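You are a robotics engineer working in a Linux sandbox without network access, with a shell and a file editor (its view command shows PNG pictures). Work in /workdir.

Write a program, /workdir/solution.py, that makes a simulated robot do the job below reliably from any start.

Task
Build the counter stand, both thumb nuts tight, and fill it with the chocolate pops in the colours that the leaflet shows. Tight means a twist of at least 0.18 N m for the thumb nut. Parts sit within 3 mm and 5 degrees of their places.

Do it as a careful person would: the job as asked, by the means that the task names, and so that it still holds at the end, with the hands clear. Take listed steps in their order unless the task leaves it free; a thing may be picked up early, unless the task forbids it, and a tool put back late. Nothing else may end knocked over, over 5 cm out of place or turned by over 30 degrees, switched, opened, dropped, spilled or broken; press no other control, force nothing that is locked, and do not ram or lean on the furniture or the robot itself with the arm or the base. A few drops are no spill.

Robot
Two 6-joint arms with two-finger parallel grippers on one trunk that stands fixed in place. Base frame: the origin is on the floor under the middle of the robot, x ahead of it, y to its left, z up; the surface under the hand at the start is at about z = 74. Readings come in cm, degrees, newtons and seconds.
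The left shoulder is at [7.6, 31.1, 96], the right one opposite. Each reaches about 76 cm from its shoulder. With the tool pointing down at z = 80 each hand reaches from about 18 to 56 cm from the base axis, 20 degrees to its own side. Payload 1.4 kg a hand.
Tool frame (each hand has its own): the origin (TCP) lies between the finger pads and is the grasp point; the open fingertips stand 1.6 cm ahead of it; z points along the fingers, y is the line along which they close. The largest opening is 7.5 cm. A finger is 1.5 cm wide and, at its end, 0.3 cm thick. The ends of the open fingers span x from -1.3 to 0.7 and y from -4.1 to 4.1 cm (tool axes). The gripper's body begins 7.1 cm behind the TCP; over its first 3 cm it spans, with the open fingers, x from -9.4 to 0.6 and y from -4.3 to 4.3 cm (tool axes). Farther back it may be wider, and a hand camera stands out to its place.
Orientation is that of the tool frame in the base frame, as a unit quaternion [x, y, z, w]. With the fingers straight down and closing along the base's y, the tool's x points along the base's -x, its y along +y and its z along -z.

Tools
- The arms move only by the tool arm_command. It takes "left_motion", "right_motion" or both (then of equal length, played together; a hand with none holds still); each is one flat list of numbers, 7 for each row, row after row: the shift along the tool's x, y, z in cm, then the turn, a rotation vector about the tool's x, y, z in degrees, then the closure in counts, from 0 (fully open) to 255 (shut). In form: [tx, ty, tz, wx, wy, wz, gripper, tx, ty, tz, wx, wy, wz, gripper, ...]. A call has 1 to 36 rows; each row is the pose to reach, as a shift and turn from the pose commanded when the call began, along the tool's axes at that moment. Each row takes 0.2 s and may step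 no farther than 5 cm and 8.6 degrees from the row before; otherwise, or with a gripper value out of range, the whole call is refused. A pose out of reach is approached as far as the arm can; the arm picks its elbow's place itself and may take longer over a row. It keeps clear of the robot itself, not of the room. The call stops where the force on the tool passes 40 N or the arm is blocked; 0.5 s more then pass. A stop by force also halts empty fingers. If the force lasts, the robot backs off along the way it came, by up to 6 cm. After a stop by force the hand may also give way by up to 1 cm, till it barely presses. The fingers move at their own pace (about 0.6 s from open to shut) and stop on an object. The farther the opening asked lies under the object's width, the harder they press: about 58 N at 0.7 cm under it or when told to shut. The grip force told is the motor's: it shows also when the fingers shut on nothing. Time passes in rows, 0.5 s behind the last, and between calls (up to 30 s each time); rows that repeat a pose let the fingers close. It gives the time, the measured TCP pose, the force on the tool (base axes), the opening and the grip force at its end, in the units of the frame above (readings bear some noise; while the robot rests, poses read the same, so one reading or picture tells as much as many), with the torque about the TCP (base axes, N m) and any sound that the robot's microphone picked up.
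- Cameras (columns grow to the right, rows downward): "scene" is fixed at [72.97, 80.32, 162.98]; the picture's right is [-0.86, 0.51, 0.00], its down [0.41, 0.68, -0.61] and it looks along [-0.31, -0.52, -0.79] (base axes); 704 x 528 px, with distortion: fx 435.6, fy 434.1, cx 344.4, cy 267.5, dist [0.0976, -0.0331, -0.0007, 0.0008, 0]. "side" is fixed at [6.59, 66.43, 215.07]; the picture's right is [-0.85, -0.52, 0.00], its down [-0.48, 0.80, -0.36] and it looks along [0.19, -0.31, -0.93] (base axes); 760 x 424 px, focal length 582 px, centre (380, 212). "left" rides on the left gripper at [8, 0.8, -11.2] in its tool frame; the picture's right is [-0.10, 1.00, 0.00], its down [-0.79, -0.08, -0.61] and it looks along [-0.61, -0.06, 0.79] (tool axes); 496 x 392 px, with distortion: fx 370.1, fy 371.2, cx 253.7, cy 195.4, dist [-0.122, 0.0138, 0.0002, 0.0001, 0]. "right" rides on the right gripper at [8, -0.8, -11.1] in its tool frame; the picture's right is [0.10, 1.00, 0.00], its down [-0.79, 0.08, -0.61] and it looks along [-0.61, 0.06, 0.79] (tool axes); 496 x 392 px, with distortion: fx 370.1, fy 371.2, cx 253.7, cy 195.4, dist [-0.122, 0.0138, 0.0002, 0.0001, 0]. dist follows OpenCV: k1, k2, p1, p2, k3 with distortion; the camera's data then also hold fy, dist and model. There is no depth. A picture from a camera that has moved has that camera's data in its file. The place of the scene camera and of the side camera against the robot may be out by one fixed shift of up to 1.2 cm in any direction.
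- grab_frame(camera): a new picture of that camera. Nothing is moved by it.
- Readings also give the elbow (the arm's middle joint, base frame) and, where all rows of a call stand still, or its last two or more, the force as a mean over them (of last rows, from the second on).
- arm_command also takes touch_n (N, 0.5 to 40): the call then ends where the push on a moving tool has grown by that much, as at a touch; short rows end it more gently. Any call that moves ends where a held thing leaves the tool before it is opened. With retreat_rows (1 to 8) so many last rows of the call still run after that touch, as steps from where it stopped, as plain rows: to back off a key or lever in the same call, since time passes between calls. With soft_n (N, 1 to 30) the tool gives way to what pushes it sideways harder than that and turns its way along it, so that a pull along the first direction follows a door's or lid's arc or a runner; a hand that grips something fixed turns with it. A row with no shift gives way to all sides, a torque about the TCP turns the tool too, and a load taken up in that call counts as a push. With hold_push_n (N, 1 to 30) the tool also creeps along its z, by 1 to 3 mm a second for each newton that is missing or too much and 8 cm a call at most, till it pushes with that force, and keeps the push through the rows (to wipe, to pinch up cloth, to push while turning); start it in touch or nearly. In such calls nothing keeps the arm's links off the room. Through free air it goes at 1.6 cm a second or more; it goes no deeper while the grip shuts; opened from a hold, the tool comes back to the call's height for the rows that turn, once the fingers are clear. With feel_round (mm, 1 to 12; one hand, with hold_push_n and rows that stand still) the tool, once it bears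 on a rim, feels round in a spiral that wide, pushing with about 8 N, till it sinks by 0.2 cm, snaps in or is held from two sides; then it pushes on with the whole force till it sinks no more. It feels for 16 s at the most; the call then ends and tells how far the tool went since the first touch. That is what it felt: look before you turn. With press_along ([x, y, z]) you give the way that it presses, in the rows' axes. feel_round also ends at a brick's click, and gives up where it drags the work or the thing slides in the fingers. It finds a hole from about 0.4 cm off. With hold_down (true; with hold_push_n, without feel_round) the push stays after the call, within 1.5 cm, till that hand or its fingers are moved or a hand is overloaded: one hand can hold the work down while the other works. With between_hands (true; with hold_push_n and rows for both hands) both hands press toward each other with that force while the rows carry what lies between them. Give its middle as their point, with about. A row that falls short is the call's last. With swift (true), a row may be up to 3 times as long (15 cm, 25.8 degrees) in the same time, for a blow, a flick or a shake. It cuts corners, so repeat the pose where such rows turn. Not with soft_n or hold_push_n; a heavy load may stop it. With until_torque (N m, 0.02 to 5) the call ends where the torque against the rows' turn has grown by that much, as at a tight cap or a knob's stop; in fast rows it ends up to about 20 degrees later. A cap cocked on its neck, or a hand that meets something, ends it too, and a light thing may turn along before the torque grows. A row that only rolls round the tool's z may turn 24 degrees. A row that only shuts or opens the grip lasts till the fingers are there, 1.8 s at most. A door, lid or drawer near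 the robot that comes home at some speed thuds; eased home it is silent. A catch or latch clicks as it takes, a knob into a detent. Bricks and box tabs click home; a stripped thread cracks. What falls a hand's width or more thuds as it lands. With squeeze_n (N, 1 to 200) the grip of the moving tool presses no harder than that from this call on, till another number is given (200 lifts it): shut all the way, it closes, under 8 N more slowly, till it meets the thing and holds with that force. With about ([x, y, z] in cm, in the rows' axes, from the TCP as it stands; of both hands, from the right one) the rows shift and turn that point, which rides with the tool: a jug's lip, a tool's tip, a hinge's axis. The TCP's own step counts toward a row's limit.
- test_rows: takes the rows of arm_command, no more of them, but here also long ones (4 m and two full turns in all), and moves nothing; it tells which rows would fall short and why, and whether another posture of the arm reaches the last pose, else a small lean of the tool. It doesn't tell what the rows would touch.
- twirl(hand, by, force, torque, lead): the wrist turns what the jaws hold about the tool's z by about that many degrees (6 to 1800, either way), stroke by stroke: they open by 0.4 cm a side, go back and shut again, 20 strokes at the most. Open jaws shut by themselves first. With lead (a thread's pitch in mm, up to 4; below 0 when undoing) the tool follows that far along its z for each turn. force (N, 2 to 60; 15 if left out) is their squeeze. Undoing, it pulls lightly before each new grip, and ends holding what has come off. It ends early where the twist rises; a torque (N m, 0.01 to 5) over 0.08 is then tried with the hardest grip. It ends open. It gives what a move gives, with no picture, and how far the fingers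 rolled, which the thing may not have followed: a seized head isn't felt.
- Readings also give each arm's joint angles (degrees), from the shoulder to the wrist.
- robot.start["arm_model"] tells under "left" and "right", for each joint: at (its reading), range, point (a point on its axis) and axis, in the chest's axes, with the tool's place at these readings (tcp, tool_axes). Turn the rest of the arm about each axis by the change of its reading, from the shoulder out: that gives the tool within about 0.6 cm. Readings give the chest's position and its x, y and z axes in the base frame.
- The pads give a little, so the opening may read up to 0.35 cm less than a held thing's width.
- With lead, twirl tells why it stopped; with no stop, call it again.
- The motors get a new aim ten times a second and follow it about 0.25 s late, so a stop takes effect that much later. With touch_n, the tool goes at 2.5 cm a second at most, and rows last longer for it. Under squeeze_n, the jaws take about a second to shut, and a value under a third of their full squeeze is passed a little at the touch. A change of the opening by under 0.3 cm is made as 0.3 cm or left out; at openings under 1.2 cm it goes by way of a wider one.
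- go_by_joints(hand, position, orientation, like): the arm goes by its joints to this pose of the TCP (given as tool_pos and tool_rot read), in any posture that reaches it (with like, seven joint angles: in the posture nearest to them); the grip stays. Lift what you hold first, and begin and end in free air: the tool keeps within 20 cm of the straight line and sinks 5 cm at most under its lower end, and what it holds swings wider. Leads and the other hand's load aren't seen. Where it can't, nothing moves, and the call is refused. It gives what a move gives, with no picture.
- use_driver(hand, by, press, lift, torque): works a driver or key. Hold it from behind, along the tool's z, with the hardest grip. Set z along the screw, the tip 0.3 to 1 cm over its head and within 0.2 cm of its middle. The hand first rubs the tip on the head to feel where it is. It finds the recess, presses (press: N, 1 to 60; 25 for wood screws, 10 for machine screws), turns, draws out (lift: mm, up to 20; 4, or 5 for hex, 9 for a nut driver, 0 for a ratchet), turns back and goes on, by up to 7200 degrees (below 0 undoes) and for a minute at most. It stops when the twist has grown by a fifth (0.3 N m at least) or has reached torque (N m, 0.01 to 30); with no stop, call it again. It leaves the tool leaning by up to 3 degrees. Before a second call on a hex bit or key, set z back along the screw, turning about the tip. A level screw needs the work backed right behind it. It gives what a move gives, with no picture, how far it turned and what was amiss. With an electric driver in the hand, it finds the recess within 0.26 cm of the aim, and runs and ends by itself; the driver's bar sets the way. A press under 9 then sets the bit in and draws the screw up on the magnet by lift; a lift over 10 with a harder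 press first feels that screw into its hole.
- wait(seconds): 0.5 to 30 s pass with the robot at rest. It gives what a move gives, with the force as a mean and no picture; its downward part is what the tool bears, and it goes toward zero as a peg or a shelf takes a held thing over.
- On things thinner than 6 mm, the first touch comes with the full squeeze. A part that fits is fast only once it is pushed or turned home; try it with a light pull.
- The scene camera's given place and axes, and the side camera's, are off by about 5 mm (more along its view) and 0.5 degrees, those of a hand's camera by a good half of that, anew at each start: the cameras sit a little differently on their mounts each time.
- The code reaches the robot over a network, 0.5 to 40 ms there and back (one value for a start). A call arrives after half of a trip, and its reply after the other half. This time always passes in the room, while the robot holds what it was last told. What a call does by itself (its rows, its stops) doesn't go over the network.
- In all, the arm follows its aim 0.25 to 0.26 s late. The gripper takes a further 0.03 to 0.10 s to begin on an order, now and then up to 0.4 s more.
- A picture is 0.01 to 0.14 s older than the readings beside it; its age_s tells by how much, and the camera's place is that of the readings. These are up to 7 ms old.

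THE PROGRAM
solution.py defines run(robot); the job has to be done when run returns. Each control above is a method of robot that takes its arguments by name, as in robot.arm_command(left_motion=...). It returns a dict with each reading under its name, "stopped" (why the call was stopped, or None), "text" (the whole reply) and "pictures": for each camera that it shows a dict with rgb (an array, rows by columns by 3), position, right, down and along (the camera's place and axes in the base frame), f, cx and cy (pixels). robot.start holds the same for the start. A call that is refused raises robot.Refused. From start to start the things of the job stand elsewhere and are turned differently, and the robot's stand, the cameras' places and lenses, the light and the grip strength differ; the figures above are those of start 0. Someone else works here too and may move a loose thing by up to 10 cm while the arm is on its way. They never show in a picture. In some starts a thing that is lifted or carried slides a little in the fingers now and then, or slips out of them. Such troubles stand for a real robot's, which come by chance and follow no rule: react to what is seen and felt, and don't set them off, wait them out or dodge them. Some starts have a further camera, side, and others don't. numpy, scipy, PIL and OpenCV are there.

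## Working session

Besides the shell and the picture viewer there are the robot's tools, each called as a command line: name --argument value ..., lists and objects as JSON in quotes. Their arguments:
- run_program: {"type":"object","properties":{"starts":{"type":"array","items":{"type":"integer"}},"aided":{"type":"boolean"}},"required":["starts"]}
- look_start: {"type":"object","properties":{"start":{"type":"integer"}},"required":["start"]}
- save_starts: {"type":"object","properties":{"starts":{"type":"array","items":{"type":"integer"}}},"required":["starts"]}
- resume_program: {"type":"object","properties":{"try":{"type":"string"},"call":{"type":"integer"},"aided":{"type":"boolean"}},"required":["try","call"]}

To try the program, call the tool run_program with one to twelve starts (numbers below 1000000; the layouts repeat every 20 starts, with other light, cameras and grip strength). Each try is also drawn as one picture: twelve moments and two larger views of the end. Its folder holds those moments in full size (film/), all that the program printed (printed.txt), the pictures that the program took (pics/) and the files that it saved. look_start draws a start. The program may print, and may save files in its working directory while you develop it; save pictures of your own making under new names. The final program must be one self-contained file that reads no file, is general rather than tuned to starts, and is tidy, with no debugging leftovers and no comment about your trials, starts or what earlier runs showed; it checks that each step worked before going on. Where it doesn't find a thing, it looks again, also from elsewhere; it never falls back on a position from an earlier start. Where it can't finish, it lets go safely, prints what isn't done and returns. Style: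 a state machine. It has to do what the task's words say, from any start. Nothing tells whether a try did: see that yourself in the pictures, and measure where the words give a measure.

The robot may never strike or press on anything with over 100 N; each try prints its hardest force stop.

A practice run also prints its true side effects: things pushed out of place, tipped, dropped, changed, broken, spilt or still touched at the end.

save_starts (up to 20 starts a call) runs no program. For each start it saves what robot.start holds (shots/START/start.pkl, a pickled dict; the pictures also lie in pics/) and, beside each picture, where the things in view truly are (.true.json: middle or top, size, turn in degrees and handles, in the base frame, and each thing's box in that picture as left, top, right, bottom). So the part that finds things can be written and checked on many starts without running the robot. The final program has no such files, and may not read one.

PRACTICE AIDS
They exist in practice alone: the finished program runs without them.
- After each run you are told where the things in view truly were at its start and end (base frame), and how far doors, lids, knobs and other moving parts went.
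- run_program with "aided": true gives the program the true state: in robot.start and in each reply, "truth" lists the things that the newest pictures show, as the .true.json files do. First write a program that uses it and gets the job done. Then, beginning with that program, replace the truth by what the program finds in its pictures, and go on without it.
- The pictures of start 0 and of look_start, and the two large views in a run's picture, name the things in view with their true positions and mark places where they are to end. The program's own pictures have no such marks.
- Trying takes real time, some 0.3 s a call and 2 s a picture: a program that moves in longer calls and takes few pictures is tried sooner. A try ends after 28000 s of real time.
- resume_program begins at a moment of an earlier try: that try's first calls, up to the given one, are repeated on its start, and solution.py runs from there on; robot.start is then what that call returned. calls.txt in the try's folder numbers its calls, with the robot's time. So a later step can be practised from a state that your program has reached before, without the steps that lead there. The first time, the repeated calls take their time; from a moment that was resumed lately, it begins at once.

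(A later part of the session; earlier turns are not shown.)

View /workdir/v/sc0.png

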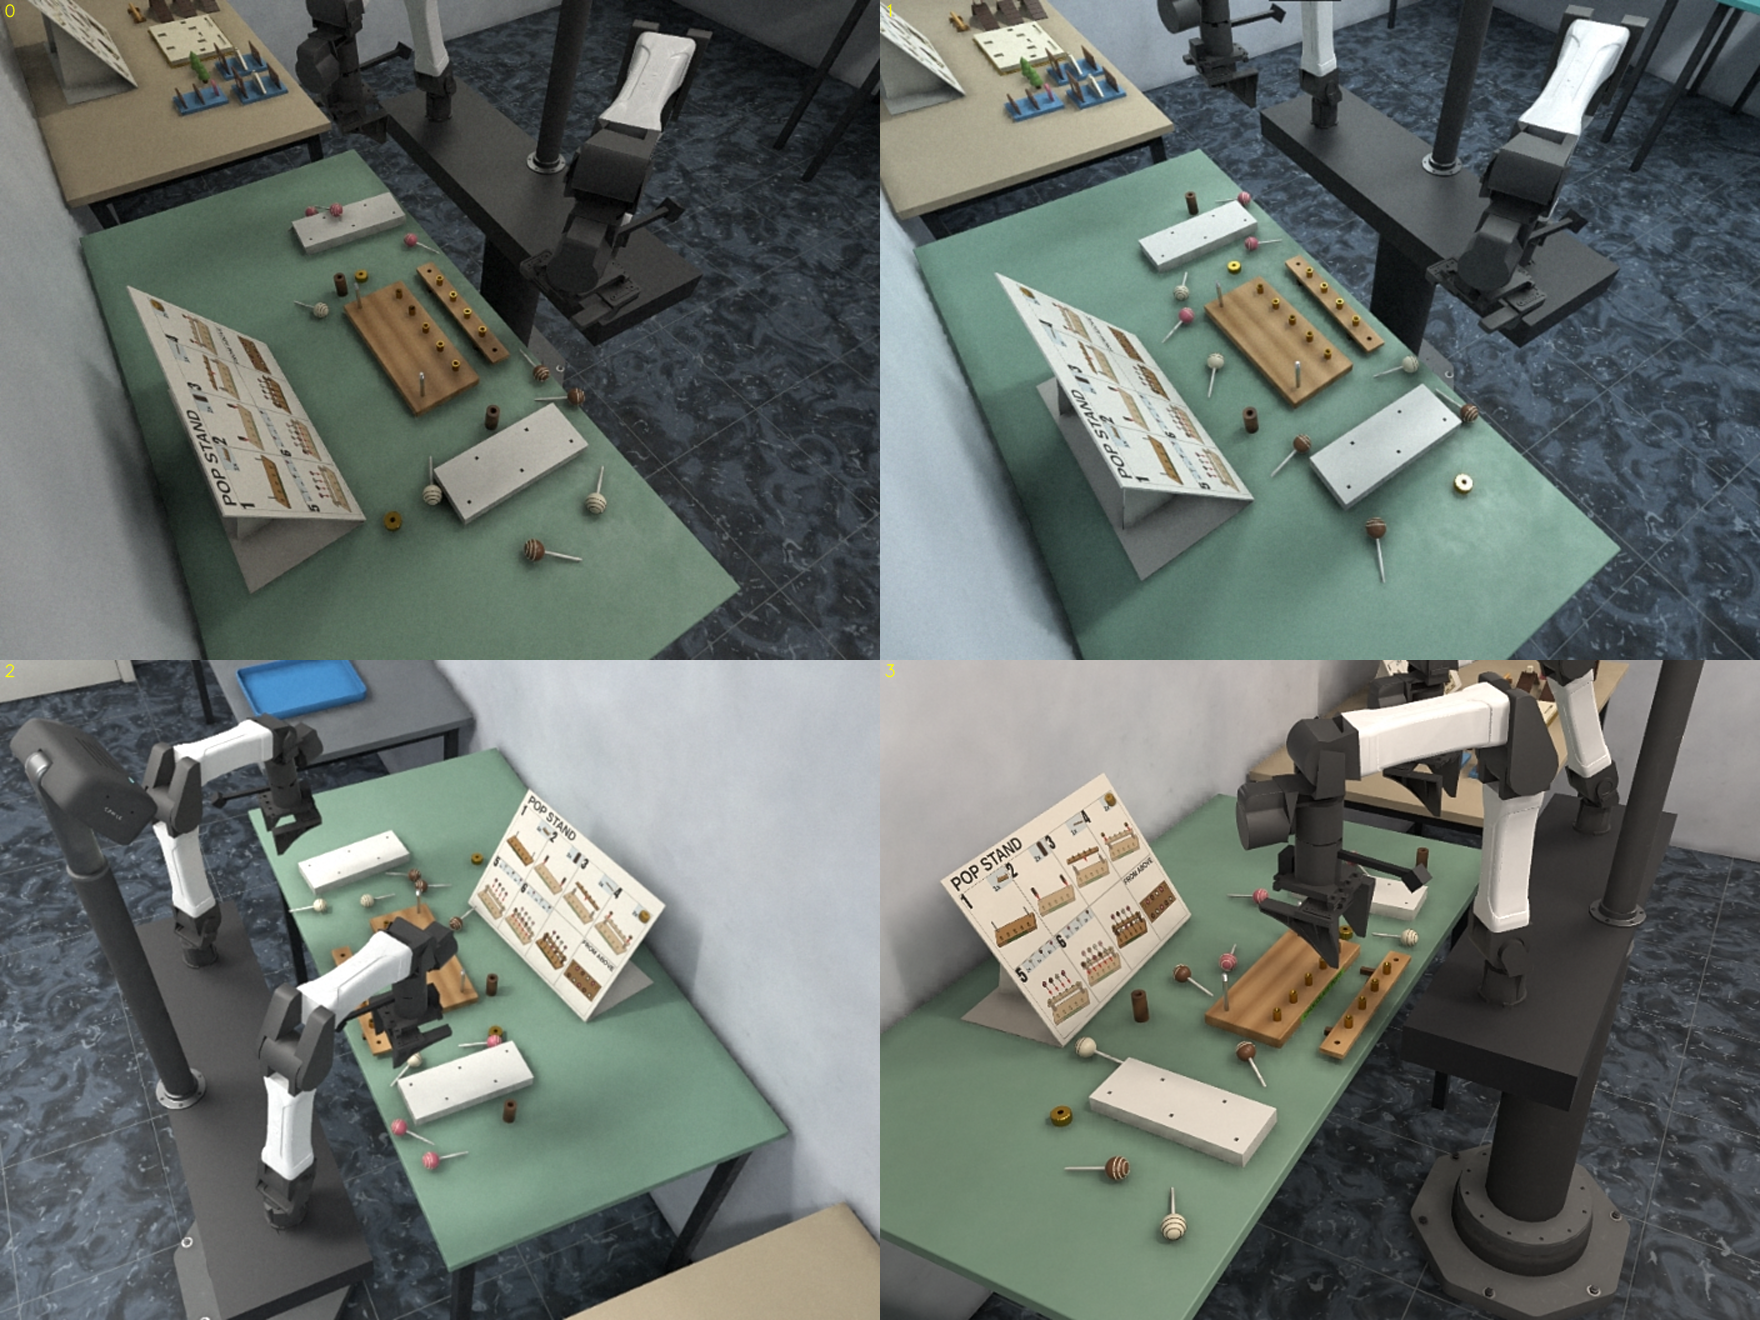

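View /workdir/v/sc4.png

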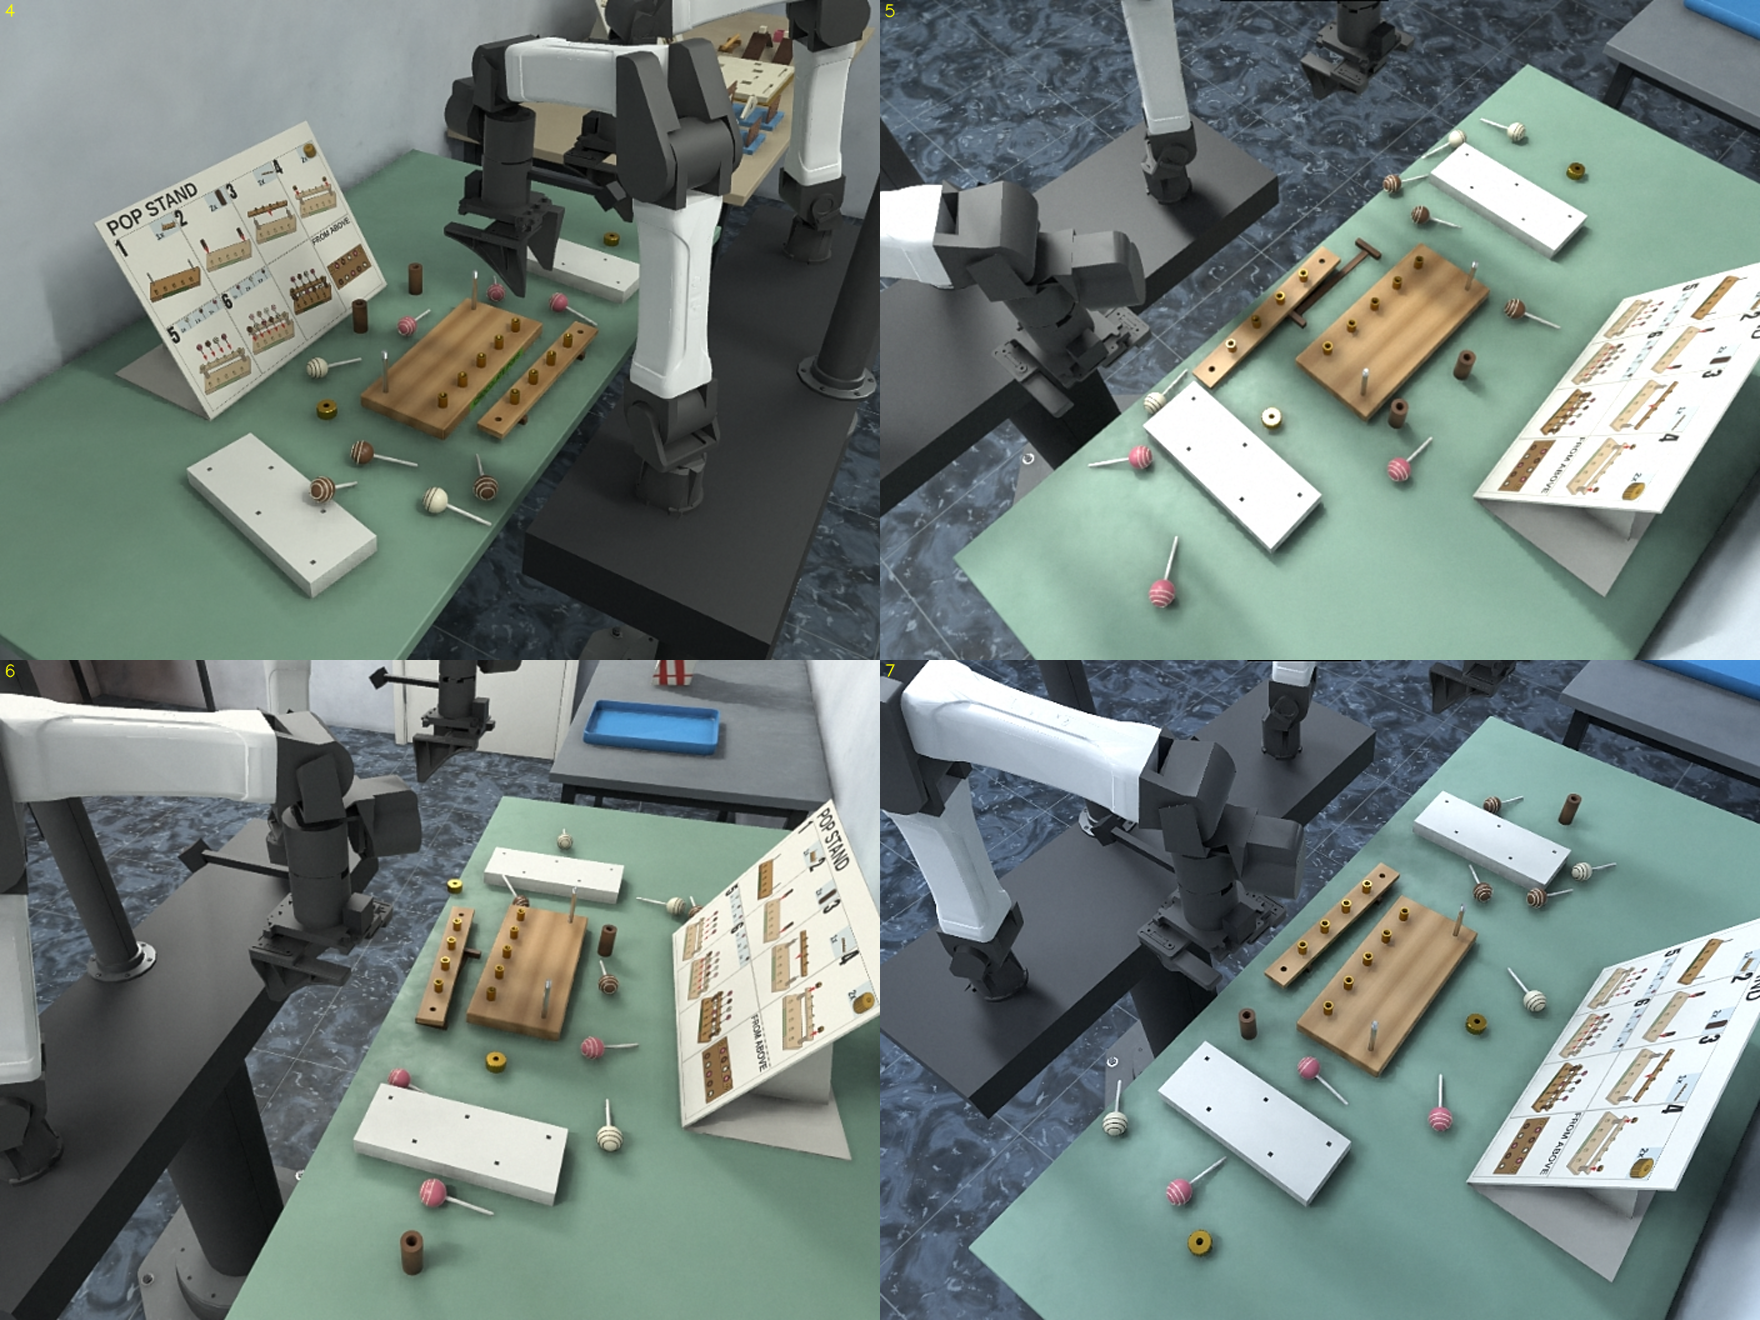

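```bash
cd /workdir; cat > dev/truth.py <<'E'
import json,glob,pickle,numpy as np
def things(s):
    T=[]
    for f in sorted(glob.glob(f'/workdir/shots/{s}/pics/*.true.json')):
        for t in json.load(open(f))['things']:
            if not any(t['name']==u['name'] and t['centre']==u['centre'] for u in T): T.append(t)
    return T
def start(s): return pickle.load(open(f'/workdir/shots/{s}/start.pkl','rb'))
E
python3 -c "
import sys;sys.path.insert(0,'dev')
from truth import *
for s in range(20):
    st=start(s); T=things(s)
    print('==',s,'cam',st['pictures']['scene']['position'],st['pictures']['scene']['f'],st['pictures']['scene']['rgb'].shape,'chest',st['chest position'],st['chest axes'][0], 'L',st['left_tool_pos'],'R',st['right_tool_pos'])
    for n in ['stand base','stand shelf','wooden pillar','thumb nut','drying block']:
        print('  ',n,[(t['centre'],t['yaw']) for t in T if t['name']==n], [t['size'] for t in T if t['name']==n][0] if any(t['name']==n for t in T) else '')
    print('  ',[(t['name'][0],*t['centre'],int(t['tilt'])) for t in T if 'pop' in t['name']])
    o=set(t['name'] for t in T)-set(['stand base','stand shelf','wooden pillar','thumb nut','drying block','milk chocolate pop','white chocolate pop','ruby chocolate pop'])
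    if o: print(o)
"
```

```text
== 0 cam [ 72.97  80.32 162.98] 435.6 (528, 704, 3) chest [-0.01, 0.01, 96.0] [1.0, 0.0, 0.0] L [25.81, 46.89, 102.73] R [30.75, -13.49, 99.06]
   stand base [([44.3, 21.6, 78.7], -89.0)] [30.0, 14.0, 9.4]
   stand shelf [([31.0, 20.0, 76.6], -90.0)] [29.6, 4.0, 2.8]
   wooden pillar [([40.0, 44.7, 76.5], -98.0), ([49.5, 1.6, 76.5], 83.0)] [2.4, 2.4, 5.0]
   thumb nut [([63.6, 51.2, 74.8], -52.0), ([44.0, 0.0, 74.8], 163.0)] [2.9, 2.8, 1.6]
   drying block [([38.7, -16.8, 75.3], -95.0)] [9.6, 25.0, 2.6]
   [('m', 26.1, 38.2, 74.9, 80), ('w', 57.2, 2.5, 74.9, 80), ('r', 27.7, -1.5, 74.9, 80), ('m', 44.9, 68.0, 74.9, 80), ('w', 32.0, 63.6, 74.9, 80), ('r', 41.8, -21.9, 77.2, 74), ('m', 26.6, 47.0, 74.9, 80), ('w', 54.8, 48.4, 74.9, 80), ('r', 48.0, -23.7, 74.9, 80)]
== 1 cam [ 83.18  70.71 160.07] 441.1 (528, 704, 3) chest [-0.0, 0.01, 96.01] [1.0, 0.0, 0.0] L [28.86, 42.28, 98.73] R [30.46, -24.98, 102.71]
   stand base [([48.9, 12.3, 78.7], -87.0)] [30.0, 14.0, 9.4]
   stand shelf [([34.6, 11.4, 76.6], -92.0)] [29.6, 4.0, 2.8]
   wooden pillar [([63.1, 26.2, 76.5], 59.0), ([43.1, -32.2, 76.5], 123.0)] [2.4, 2.4, 5.0]
   thumb nut [([41.1, 54.9, 74.8], -143.0), ([45.4, -9.3, 74.8], 123.0)] [2.9, 2.8, 1.6]
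   drying block [([46.5, 42.5, 75.3], -90.0)] [9.6, 25.0, 2.6]
   [('m', 31.3, 43.5, 74.9, 80), ('w', 56.8, -11.0, 74.9, 80), ('r', 33.7, -29.8, 74.9, 80), ('m', 58.7, 54.9, 74.9, 80), ('w', 34.9, 31.8, 74.9, 80), ('r', 35.8, -12.4, 74.9, 80), ('m', 61.1, 35.0, 74.9, 80), ('w', 63.3, 13.1, 74.9, 80), ('r', 63.3, -1.4, 74.9, 80)]
== 2 cam [  4.02 -96.85 222.73] 701.2 (528, 704, 3) chest [0.01, 0.01, 96.0] [1.0, 0.0, 0.0] L [27.58, 44.12, 98.83] R [30.28, -13.89, 98.9]
   stand base [([50.8, 20.6, 78.7], -90.0)] [30.0, 14.0, 9.4]
   stand shelf [([34.4, 15.0, 76.6], -92.0)] [29.6, 4.0, 2.8]
   wooden pillar [([61.3, 7.0, 76.5], -102.0), ([51.3, -22.5, 76.5], -75.0)] [2.4, 2.4, 5.0]
   thumb nut [([75.4, 45.5, 74.8], 127.0), ([57.3, -3.6, 74.8], 40.0)] [2.9, 2.8, 1.6]
   drying block [([46.5, -12.5, 75.3], -90.0)] [9.6, 25.0, 2.6]
   [('m', 64.5, 28.7, 75.4, 89), ('w', 36.7, -5.0, 74.9, 80), ('r', 36.5, -26.0, 74.9, 80), ('m', 62.0, 40.9, 74.9, 80), ('w', 32.4, 45.4, 74.9, 79), ('r', 53.2, -5.0, 75.0, 80), ('m', 56.7, 47.3, 74.9, 80), ('w', 48.5, 42.1, 74.9, 80), ('r', 32.7, -19.2, 74.9, 80)]
== 3 cam [-14.1  136.34 164.59] 701.2 (528, 704, 3) chest [-0.01, 0.01, 96.01] [1.0, 0.0, 0.0] L [22.13, 49.99, 102.3] R [27.17, -2.49, 98.91]
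   stand base [([42.5, 28.5, 78.7], -91.0)] [30.0, 14.0, 9.4]
   stand shelf [([27.7, 27.9, 76.6], 90.0)] [29.6, 4.0, 2.8]
   wooden pillar [([59.8, 46.5, 76.5], -28.0), ([36.2, -20.0, 76.5], -98.0)] [2.4, 2.4, 5.0]
   thumb nut [([56.4, 70.7, 74.8], 176.0), ([40.2, 9.4, 74.8], 96.0)] [2.9, 2.8, 1.6]
   drying block [([43.5, -4.7, 75.3], -86.0)] [9.6, 25.0, 2.6]
   [('m', 37.3, 49.6, 74.9, 80), ('w', 31.5, 6.7, 74.9, 80), ('r', 47.7, -14.8, 74.9, 80), ('m', 56.8, 35.4, 74.9, 80), ('w', 33.0, 78.0, 74.9, 80), ('r', 62.8, 6.2, 74.9, 80), ('m', 45.9, 76.6, 74.9, 80), ('w', 59.3, 57.5, 74.9, 80), ('r', 55.3, 25.4, 74.9, 80)]
== 4 cam [ -7.16 100.48 155.29] 701.2 (528, 704, 3) chest [-0.0, -0.02, 96.0] [1.0, 0.0, 0.0] L [29.42, 15.92, 98.95] R [26.0, -8.4, 98.85]
   stand base [([44.0, 10.0, 78.7], -90.0)] [30.0, 14.0, 9.4]
   stand shelf [([31.5, 6.8, 76.6], -92.0)] [29.6, 4.0, 2.8]
   wooden pillar [([62.1, 9.4, 76.5], 128.0), ([60.8, -4.7, 76.5], 40.0)] [2.4, 2.4, 5.0]
   thumb nut [([53.9, 28.8, 74.8], -28.0), ([39.2, -38.1, 74.8], -151.0)] [2.9, 2.8, 1.6]
   drying block [] 
   [('m', 41.5, 32.7, 74.9, 80), ('w', 52.1, -32.4, 74.9, 80), ('r', 55.4, 3.5, 74.9, 80), ('m', 42.5, 41.4, 76.5, 57), ('w', 28.8, 35.5, 74.9, 80), ('r', 49.5, -12.2, 74.9, 80), ('m', 29.2, 28.5, 74.9, 80), ('w', 59.2, 20.0, 74.9, 80), ('r', 35.0, -12.1, 74.9, 80)]
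{'shelf rest'}
== 5 cam [ 73.87 -11.38 169.69] 572.1 (528, 704, 3) chest [0.01, -0.0, 96.0] [1.0, 0.0, 0.0] L [18.11, 53.7, 98.75] R [27.12, -1.32, 98.83]
   stand base [([44.0, 40.0, 78.7], -90.0)] [30.0, 14.0, 9.4]
   stand shelf [([28.5, 28.2, 76.4], -89.0)] [29.6, 4.0, 2.8]
   wooden pillar [([56.1, 41.0, 76.5], 168.0), ([54.0, 28.3, 76.5], 164.0)] [2.4, 2.4, 5.0]
   thumb nut [([46.7, 86.2, 74.8], 7.0), ([40.8, 16.2, 74.8], 82.0)] [2.9, 2.8, 1.6]
   drying block [([41.5, 7.5, 75.3], -90.0)] [9.6, 25.0, 2.6]
   [('m', 58.4, 55.9, 74.9, 80), ('w', 26.6, 9.2, 74.9, 80), ('r', 29.9, -2.6, 74.9, 80), ('m', 35.7, 61.3, 74.9, 80), ('w', 26.1, 75.5, 74.9, 80), ('r', 45.9, -7.7, 74.9, 80), ('m', 26.4, 64.8, 74.9, 80), ('w', 30.9, 86.6, 74.9, 80), ('r', 59.2, 25.3, 74.9, 80)]
== 6 cam [ 58.49 -57.67 146.64] 547.8 (528, 704, 3) chest [-0.0, -0.0, 96.01] [1.0, 0.0, 0.0] L [24.14, 48.35, 98.79] R [26.4, -7.08, 98.88]
   stand base [([48.0, 29.3, 78.7], -90.0)] [30.0, 14.0, 9.4]
   stand shelf [([34.9, 26.0, 76.6], -84.0)] [29.6, 4.0, 2.8]
   wooden pillar [([58.9, 37.8, 76.5], 8.0), ([45.6, -23.9, 76.5], -63.0)] [2.4, 2.4, 5.0]
   thumb nut [([29.4, 48.7, 74.8], 9.0), ([47.5, 7.1, 74.8], -116.0)] [2.9, 2.8, 1.6]
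   drying block [([46.5, -7.5, 75.3], -90.0)] [9.6, 25.0, 2.6]
   [('m', 59.7, 30.8, 74.9, 80), ('w', 63.7, 1.2, 74.9, 80), ('r', 62.5, 14.9, 74.9, 80), ('m', 40.8, 47.9, 76.2, 106), ('w', 46.0, 73.3, 74.9, 80), ('r', 38.6, -1.1, 74.9, 80), ('m', 72.4, 54.3, 74.9, 80), ('w', 66.5, 53.9, 74.9, 80), ('r', 48.3, -15.7, 74.9, 80)]
== 7 cam [ 69.67 -48.94 163.67] 562.1 (528, 704, 3) chest [0.01, -0.0, 96.02] [1.0, 0.0, 0.0] L [28.92, 42.19, 98.69] R [29.1, -16.39, 98.9]
   stand base [([43.7, 7.7, 78.7], -88.0)] [30.0, 14.0, 9.4]
   stand shelf [([30.8, 11.5, 76.6], -93.0)] [29.6, 4.0, 2.8]
   wooden pillar [([49.4, 56.2, 76.5], -159.0), ([32.1, -12.0, 76.5], 125.0)] [2.4, 2.4, 5.0]
   thumb nut [([57.9, 8.8, 74.8], 33.0), ([46.3, -38.5, 74.8], -90.0)] [2.9, 2.8, 1.6]
   drying block [([41.5, 42.5, 75.3], -90.0)] [9.6, 25.0, 2.6]
   [('m', 38.8, 53.1, 74.9, 80), ('w', 25.4, -31.7, 74.7, 76), ('r', 60.1, -5.0, 74.9, 80), ('m', 44.4, 33.5, 74.9, 80), ('w', 58.8, 47.5, 74.9, 80), ('r', 40.9, -32.7, 74.9, 80), ('m', 55.6, 38.0, 74.9, 80), ('w', 60.5, 18.6, 74.9, 80), ('r', 45.8, -12.3, 74.9, 80)]
== 8 cam [ 18.44 -43.06 175.13] 552.9 (528, 704, 3) chest [0.01, 0.0, 96.01] [1.0, 0.0, 0.0] L [26.85, 45.72, 96.04] R [25.37, -9.85, 101.67]
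   stand base [([50.0, 16.2, 78.7], -97.0)] [30.0, 14.0, 9.4]
   stand shelf [([34.5, 15.7, 76.6], -97.0)] [29.6, 4.0, 2.8]
   wooden pillar [([37.9, 33.4, 76.5], -137.0), ([65.2, 10.4, 76.5], -57.0)] [2.4, 2.4, 5.0]
   thumb nut [([74.4, 54.2, 74.8], -153.0), ([67.2, -17.0, 74.8], -141.0)] [2.9, 2.8, 1.6]
   drying block [([45.9, 44.3, 75.3], -85.0)] [9.6, 25.0, 2.6]
   [('m', 52.0, 59.7, 74.9, 80), ('w', 62.6, -2.0, 74.9, 80), ('r', 37.9, -5.7, 74.9, 80), ('m', 65.1, 46.0, 74.9, 80), ('w', 41.6, 60.9, 74.9, 80), ('r', 30.4, -9.1, 74.9, 80), ('m', 54.2, 53.9, 74.9, 80), ('w', 36.1, 33.9, 77.7, 139), ('r', 45.7, -35.3, 74.9, 80)]
== 9 cam [ 70.09  95.04 148.93] 450.0 (528, 704, 3) chest [-0.02, -0.01, 96.02] [1.0, 0.0, 0.0] L [27.42, 44.17, 98.84] R [29.54, -15.43, 98.9]
   stand base [([55.0, 13.2, 78.7], -92.0)] [30.0, 14.0, 9.4]
   stand shelf [([42.9, 14.8, 76.6], -88.0)] [29.6, 4.0, 2.8]
   wooden pillar [([69.6, 25.0, 76.5], -121.0), ([48.8, -30.2, 76.5], -160.0)] [2.4, 2.4, 5.0]
   thumb nut [([37.7, 34.1, 74.8], -36.0), ([48.9, -8.0, 74.8], -141.0)] [2.9, 2.8, 1.6]
   drying block [([51.5, -17.5, 75.3], -90.0)] [9.6, 25.0, 2.6]
   [('m', 73.8, 49.1, 74.9, 80), ('w', 70.3, -9.7, 74.9, 80), ('r', 40.5, -31.9, 74.9, 80), ('m', 54.7, 34.8, 74.9, 80), ('w', 58.9, 62.0, 74.9, 80), ('r', 68.5, 12.3, 74.9, 80), ('m', 44.3, 37.9, 74.9, 80), ('w', 51.7, 50.1, 79.1, 5), ('r', 36.5, -4.4, 74.9, 80)]
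== 10 cam [ 57.67 -70.75 140.47] 619.4 (528, 704, 3) chest [0.0, -0.01, 96.0] [1.0, 0.0, 0.0] L [28.81, 41.91, 98.69] R [30.51, -25.04, 101.1]
   stand base [([50.3, 7.6, 78.7], -89.0)] [30.0, 14.0, 9.4]
   stand shelf [([37.9, 11.1, 76.6], -91.0)] [29.6, 4.0, 2.8]
   wooden pillar [([62.5, 34.8, 76.5], -145.0), ([40.5, -32.8, 76.5], 156.0)] [2.4, 2.4, 5.0]
   thumb nut [([37.3, 51.1, 74.8], 108.0), ([58.3, -13.0, 74.8], 12.0)] [2.9, 2.8, 1.6]
   drying block [([46.5, 42.5, 75.3], -90.0)] [9.6, 25.0, 2.6]
   [('m', 62.6, 20.0, 74.9, 80), ('w', 32.0, -8.6, 74.9, 79), ('r', 31.7, -14.6, 74.8, 78), ('m', 34.8, 33.0, 74.9, 80), ('w', 71.5, 43.2, 74.9, 80), ('r', 64.2, 4.7, 74.9, 80), ('m', 50.2, 51.7, 75.0, 80), ('w', 52.0, 30.4, 74.9, 80), ('r', 30.6, -27.3, 74.7, 77)]
== 11 cam [ 52.77 103.06 161.9 ] 448.3 (528, 704, 3) chest [-0.02, -0.01, 96.02] [1.0, 0.0, 0.0] L [20.62, 51.67, 96.29] R [27.05, -1.44, 96.21]
   stand base [([37.8, 32.0, 78.7], 90.0)] [30.0, 14.0, 9.4]
   stand shelf [([25.6, 36.5, 76.6], -89.0)] [29.6, 4.0, 2.8]
   wooden pillar [([54.4, 49.3, 76.5], 22.0), ([53.3, -8.0, 76.5], 9.0)] [2.4, 2.4, 5.0]
   thumb nut [([66.1, 67.6, 74.8], 139.0), ([24.2, -9.9, 74.8], -50.0)] [2.9, 2.8, 1.6]
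   drying block [] 
   [('m', 68.9, 56.9, 74.9, 80), ('w', 20.9, 13.5, 74.7, 76), ('r', 52.1, 22.0, 74.9, 80), ('m', 54.8, 37.3, 74.9, 80), ('w', 57.5, 72.5, 74.9, 80), ('r', 40.8, -4.5, 74.9, 80), ('m', 23.8, 58.7, 74.9, 80), ('w', 46.5, 78.0, 74.9, 80), ('r', 53.5, 8.5, 74.9, 80)]
{'shelf rest'}
== 12 cam [ 60.48 110.53 145.01] 473.7 (528, 704, 3) chest [0.0, -0.0, 95.99] [1.0, 0.0, 0.0] L [30.0, 55.1, 96.16] R [31.06, -12.31, 96.24]
   stand base [([49.8, 29.9, 78.7], -80.0)] [30.0, 14.0, 9.4]
   stand shelf [([31.0, 33.7, 76.6], -90.0)] [29.6, 4.0, 2.8]
   wooden pillar [([50.2, 50.0, 76.5], -143.0), ([58.1, 3.6, 76.5], 178.0)] [2.4, 2.4, 5.0]
   thumb nut [([36.8, 43.4, 74.8], -41.0), ([39.7, 9.9, 74.8], -173.0)] [2.9, 2.8, 1.6]
   drying block [([41.5, -2.5, 75.3], -90.0)] [9.6, 25.0, 2.6]
   [('m', 46.3, 56.5, 74.9, 80), ('w', 25.7, -5.3, 74.9, 80), ('r', 51.4, -15.0, 74.9, 80), ('m', 60.0, 70.3, 74.9, 80), ('w', 40.6, 76.7, 74.9, 80), ('r', 48.3, 7.7, 74.9, 80), ('m', 58.2, 56.2, 74.9, 80), ('w', 39.2, 49.8, 74.9, 80), ('r', 40.2, -18.2, 74.9, 80)]
== 13 cam [ 80.51  99.48 146.83] 481.5 (528, 704, 3) chest [-0.01, 0.02, 95.99] [1.0, 0.0, 0.0] L [22.43, 49.77, 102.27] R [27.1, -3.6, 98.92]
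   stand base [([44.0, 30.0, 78.7], -90.0)] [30.0, 14.0, 9.4]
   stand shelf [([27.8, 28.1, 76.6], 78.0)] [29.6, 4.0, 2.8]
   wooden pillar [([34.2, 77.0, 76.5], -27.0), ([42.8, -18.8, 76.5], 46.0)] [2.4, 2.4, 5.0]
   thumb nut [([31.0, 54.3, 74.8], 0.0), ([52.1, -16.7, 74.8], 35.0)] [2.9, 2.8, 1.6]
   drying block [([41.5, -2.5, 75.3], -90.0)] [9.6, 25.0, 2.6]
   [('m', 36.6, 53.6, 77.4, 130), ('w', 26.4, 0.5, 74.9, 80), ('r', 31.1, -13.7, 74.9, 80), ('m', 57.7, 36.5, 74.9, 80), ('w', 39.0, 50.8, 74.9, 80), ('r', 25.5, 7.6, 74.8, 77), ('m', 46.5, 75.3, 74.9, 80), ('w', 63.1, 52.1, 74.9, 80), ('r', 58.2, 18.0, 74.9, 80)]
== 14 cam [ 81.79  97.99 147.8 ] 490.0 (528, 704, 3) chest [0.01, -0.0, 96.01] [1.0, 0.0, 0.0] L [25.85, 46.33, 102.73] R [29.54, -15.42, 98.87]
   stand base [([49.0, 25.0, 78.7], -90.0)] [30.0, 14.0, 9.4]
   stand shelf [([37.1, 23.2, 76.6], -87.0)] [29.6, 4.0, 2.8]
   wooden pillar [([59.1, 16.7, 76.5], 66.0), ([50.9, 3.0, 76.5], 19.0)] [2.4, 2.4, 5.0]
   thumb nut [([48.0, 71.1, 74.8], 69.0), ([44.0, 4.9, 74.8], 173.0)] [2.9, 2.8, 1.6]
   drying block [([48.3, -6.3, 75.3], -93.0)] [9.6, 25.0, 2.6]
   [('m', 46.6, 48.3, 74.9, 80), ('w', 40.1, -20.9, 74.9, 80), ('r', 51.4, -19.5, 74.9, 80), ('m', 63.5, 27.2, 74.9, 80), ('w', 33.8, 44.5, 74.9, 80), ('r', 47.7, -13.0, 74.9, 80), ('m', 76.2, 48.7, 74.9, 80), ('w', 66.2, 44.5, 74.9, 80), ('r', 68.0, -15.5, 74.9, 80)]
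== 15 cam [ 81.5   53.76 164.44] 507.0 (528, 704, 3) chest [-0.01, 0.02, 96.02] [1.0, 0.0, 0.0] L [28.78, 42.41, 98.82] R [28.74, -16.99, 98.9]
   stand base [([44.0, 10.0, 78.7], -90.0)] [30.0, 14.0, 9.4]
   stand shelf [([30.2, 9.4, 76.6], -99.0)] [29.6, 4.0, 2.8]
   wooden pillar [([62.5, 11.9, 76.5], 30.0), ([32.2, -13.6, 76.5], -150.0)] [2.4, 2.4, 5.0]
   thumb nut [([55.1, 4.4, 74.8], 113.0), ([62.6, -15.4, 74.8], 113.0)] [2.9, 2.8, 1.6]
   drying block [([41.3, 45.9, 75.3], -98.0)] [9.6, 25.0, 2.6]
   [('m', 55.5, 20.2, 74.9, 80), ('w', 41.3, -9.9, 74.9, 80), ('r', 43.3, -38.3, 74.9, 80), ('m', 35.8, 34.9, 74.9, 80), ('w', 37.9, 29.9, 74.9, 80), ('r', 50.7, -14.8, 74.9, 80), ('m', 53.6, 39.1, 76.5, 57), ('w', 44.1, 51.1, 76.5, 57), ('r', 59.1, -2.7, 74.9, 80)]
== 16 cam [ 26.64 -36.07 164.49] 545.3 (528, 704, 3) chest [-0.01, -0.01, 96.0] [1.0, 0.0, 0.0] L [21.28, 51.37, 96.14] R [26.91, -4.8, 96.23]
   stand base [([37.7, 32.5, 78.7], -89.0)] [30.0, 14.0, 9.4]
   stand shelf [([21.7, 42.4, 76.0], 88.0)] [29.6, 4.0, 2.8]
   wooden pillar [([55.0, 42.2, 76.5], 10.0), ([54.6, 32.5, 76.5], 88.0)] [2.4, 2.4, 5.0]
   thumb nut [([57.8, 67.4, 74.8], -45.0), ([23.2, 11.3, 74.8], 44.0)] [2.9, 2.8, 1.6]
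   drying block [([36.5, 2.5, 75.3], -90.0)] [9.6, 25.0, 2.6]
   [('m', 23.2, 61.7, 74.9, 80), ('w', 62.4, 17.0, 74.9, 80), ('r', 46.6, -11.1, 74.9, 80), ('m', 50.7, 50.7, 74.9, 80), ('w', 36.8, 79.5, 74.9, 80), ('r', 28.6, -10.0, 74.9, 80), ('m', 33.5, 57.8, 74.9, 80), ('w', 40.7, 54.6, 74.9, 80), ('r', 58.6, -0.5, 74.9, 80)]
== 17 cam [-15.63  97.52 230.17] 701.2 (528, 704, 3) chest [0.0, 0.01, 96.01] [1.0, 0.0, 0.0] L [28.95, 42.25, 99.13] R [28.91, -16.76, 98.91]
   stand base [([48.7, 13.5, 78.7], -91.0)] [30.0, 14.0, 9.4]
   stand shelf [([36.4, 13.3, 76.6], -88.0)] [29.6, 4.0, 2.8]
   wooden pillar [([49.1, 32.3, 76.5], -18.0), ([47.4, -34.2, 76.5], 33.0)] [2.4, 2.4, 5.0]
   thumb nut [([37.0, 32.0, 74.8], 119.0), ([40.0, -5.7, 74.8], -99.0)] [2.9, 2.8, 1.6]
   drying block [([46.5, -17.5, 75.3], -90.0)] [9.6, 25.0, 2.6]
   [('m', 57.9, 34.9, 74.9, 80), ('w', 42.9, -23.7, 76.5, 57), ('r', 61.9, 2.9, 74.9, 80), ('m', 77.8, 37.1, 74.9, 80), ('w', 67.2, 40.4, 74.9, 80), ('r', 57.7, -32.0, 74.9, 80), ('m', 52.2, 61.3, 74.9, 80), ('w', 37.6, 39.4, 74.9, 80), ('r', 46.7, -24.7, 74.9, 80)]
== 18 cam [-48.42  93.92 159.42] 701.2 (528, 704, 3) chest [0.0, 0.0, 96.01] [1.0, 0.0, 0.0] L [28.49, 42.79, 98.95] R [32.26, -22.66, 98.89]
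   stand base [([43.8, 16.5, 78.7], -89.0)] [30.0, 14.0, 9.4]
   stand shelf [([30.6, 16.1, 76.6], -90.0)] [29.6, 4.0, 2.8]
   wooden pillar [([55.1, 24.5, 76.5], 5.0), ([34.9, -31.5, 76.5], 142.0)] [2.4, 2.4, 5.0]
   thumb nut [([45.6, 36.8, 74.8], -130.0), ([48.5, -3.5, 74.8], 94.0)] [2.9, 2.8, 1.6]
   drying block [([41.5, -17.5, 75.3], -90.0)] [9.6, 25.0, 2.6]
   [('m', 58.0, 35.7, 74.9, 80), ('w', 62.2, -2.0, 74.9, 80), ('r', 31.7, -5.1, 74.9, 80), ('m', 32.1, 38.6, 74.9, 80), ('w', 63.9, 43.7, 74.9, 80), ('r', 53.7, -28.3, 74.9, 80), ('m', 32.0, 55.5, 74.9, 80), ('w', 43.1, 58.8, 74.9, 80), ('r', 46.5, -5.0, 74.9, 80)]
== 19 cam [ 67.28  71.67 161.15] 461.6 (528, 704, 3) chest [0.01, 0.01, 96.0] [1.0, 0.0, 0.0] L [26.06, 46.5, 98.77] R [29.29, -15.6, 98.86]
   stand base [([44.0, 10.0, 78.7], -90.0)] [30.0, 14.0, 9.4]
   stand shelf [([30.9, 14.6, 76.6], -96.0)] [29.6, 4.0, 2.8]
   wooden pillar [([59.1, 18.2, 76.5], 6.0), ([57.1, 7.3, 76.5], -27.0)] [2.4, 2.4, 5.0]
   thumb nut [([57.4, 28.5, 74.8], 55.0), ([38.5, -11.3, 74.8], 164.0)] [2.9, 2.8, 1.6]
   drying block [([41.5, -22.5, 75.3], -90.0)] [9.6, 25.0, 2.6]
   [('m', 46.0, 56.7, 74.9, 80), ('w', 26.8, -21.3, 74.9, 80), ('r', 59.7, -3.6, 74.9, 80), ('m', 48.2, 35.8, 76.2, 106), ('w', 31.1, 53.0, 74.9, 80), ('r', 30.8, -11.3, 74.9, 80), ('m', 40.5, 54.8, 74.9, 80), ('w', 64.5, 36.3, 74.9, 80), ('r', 52.3, -9.0, 75.2, 85)]
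```

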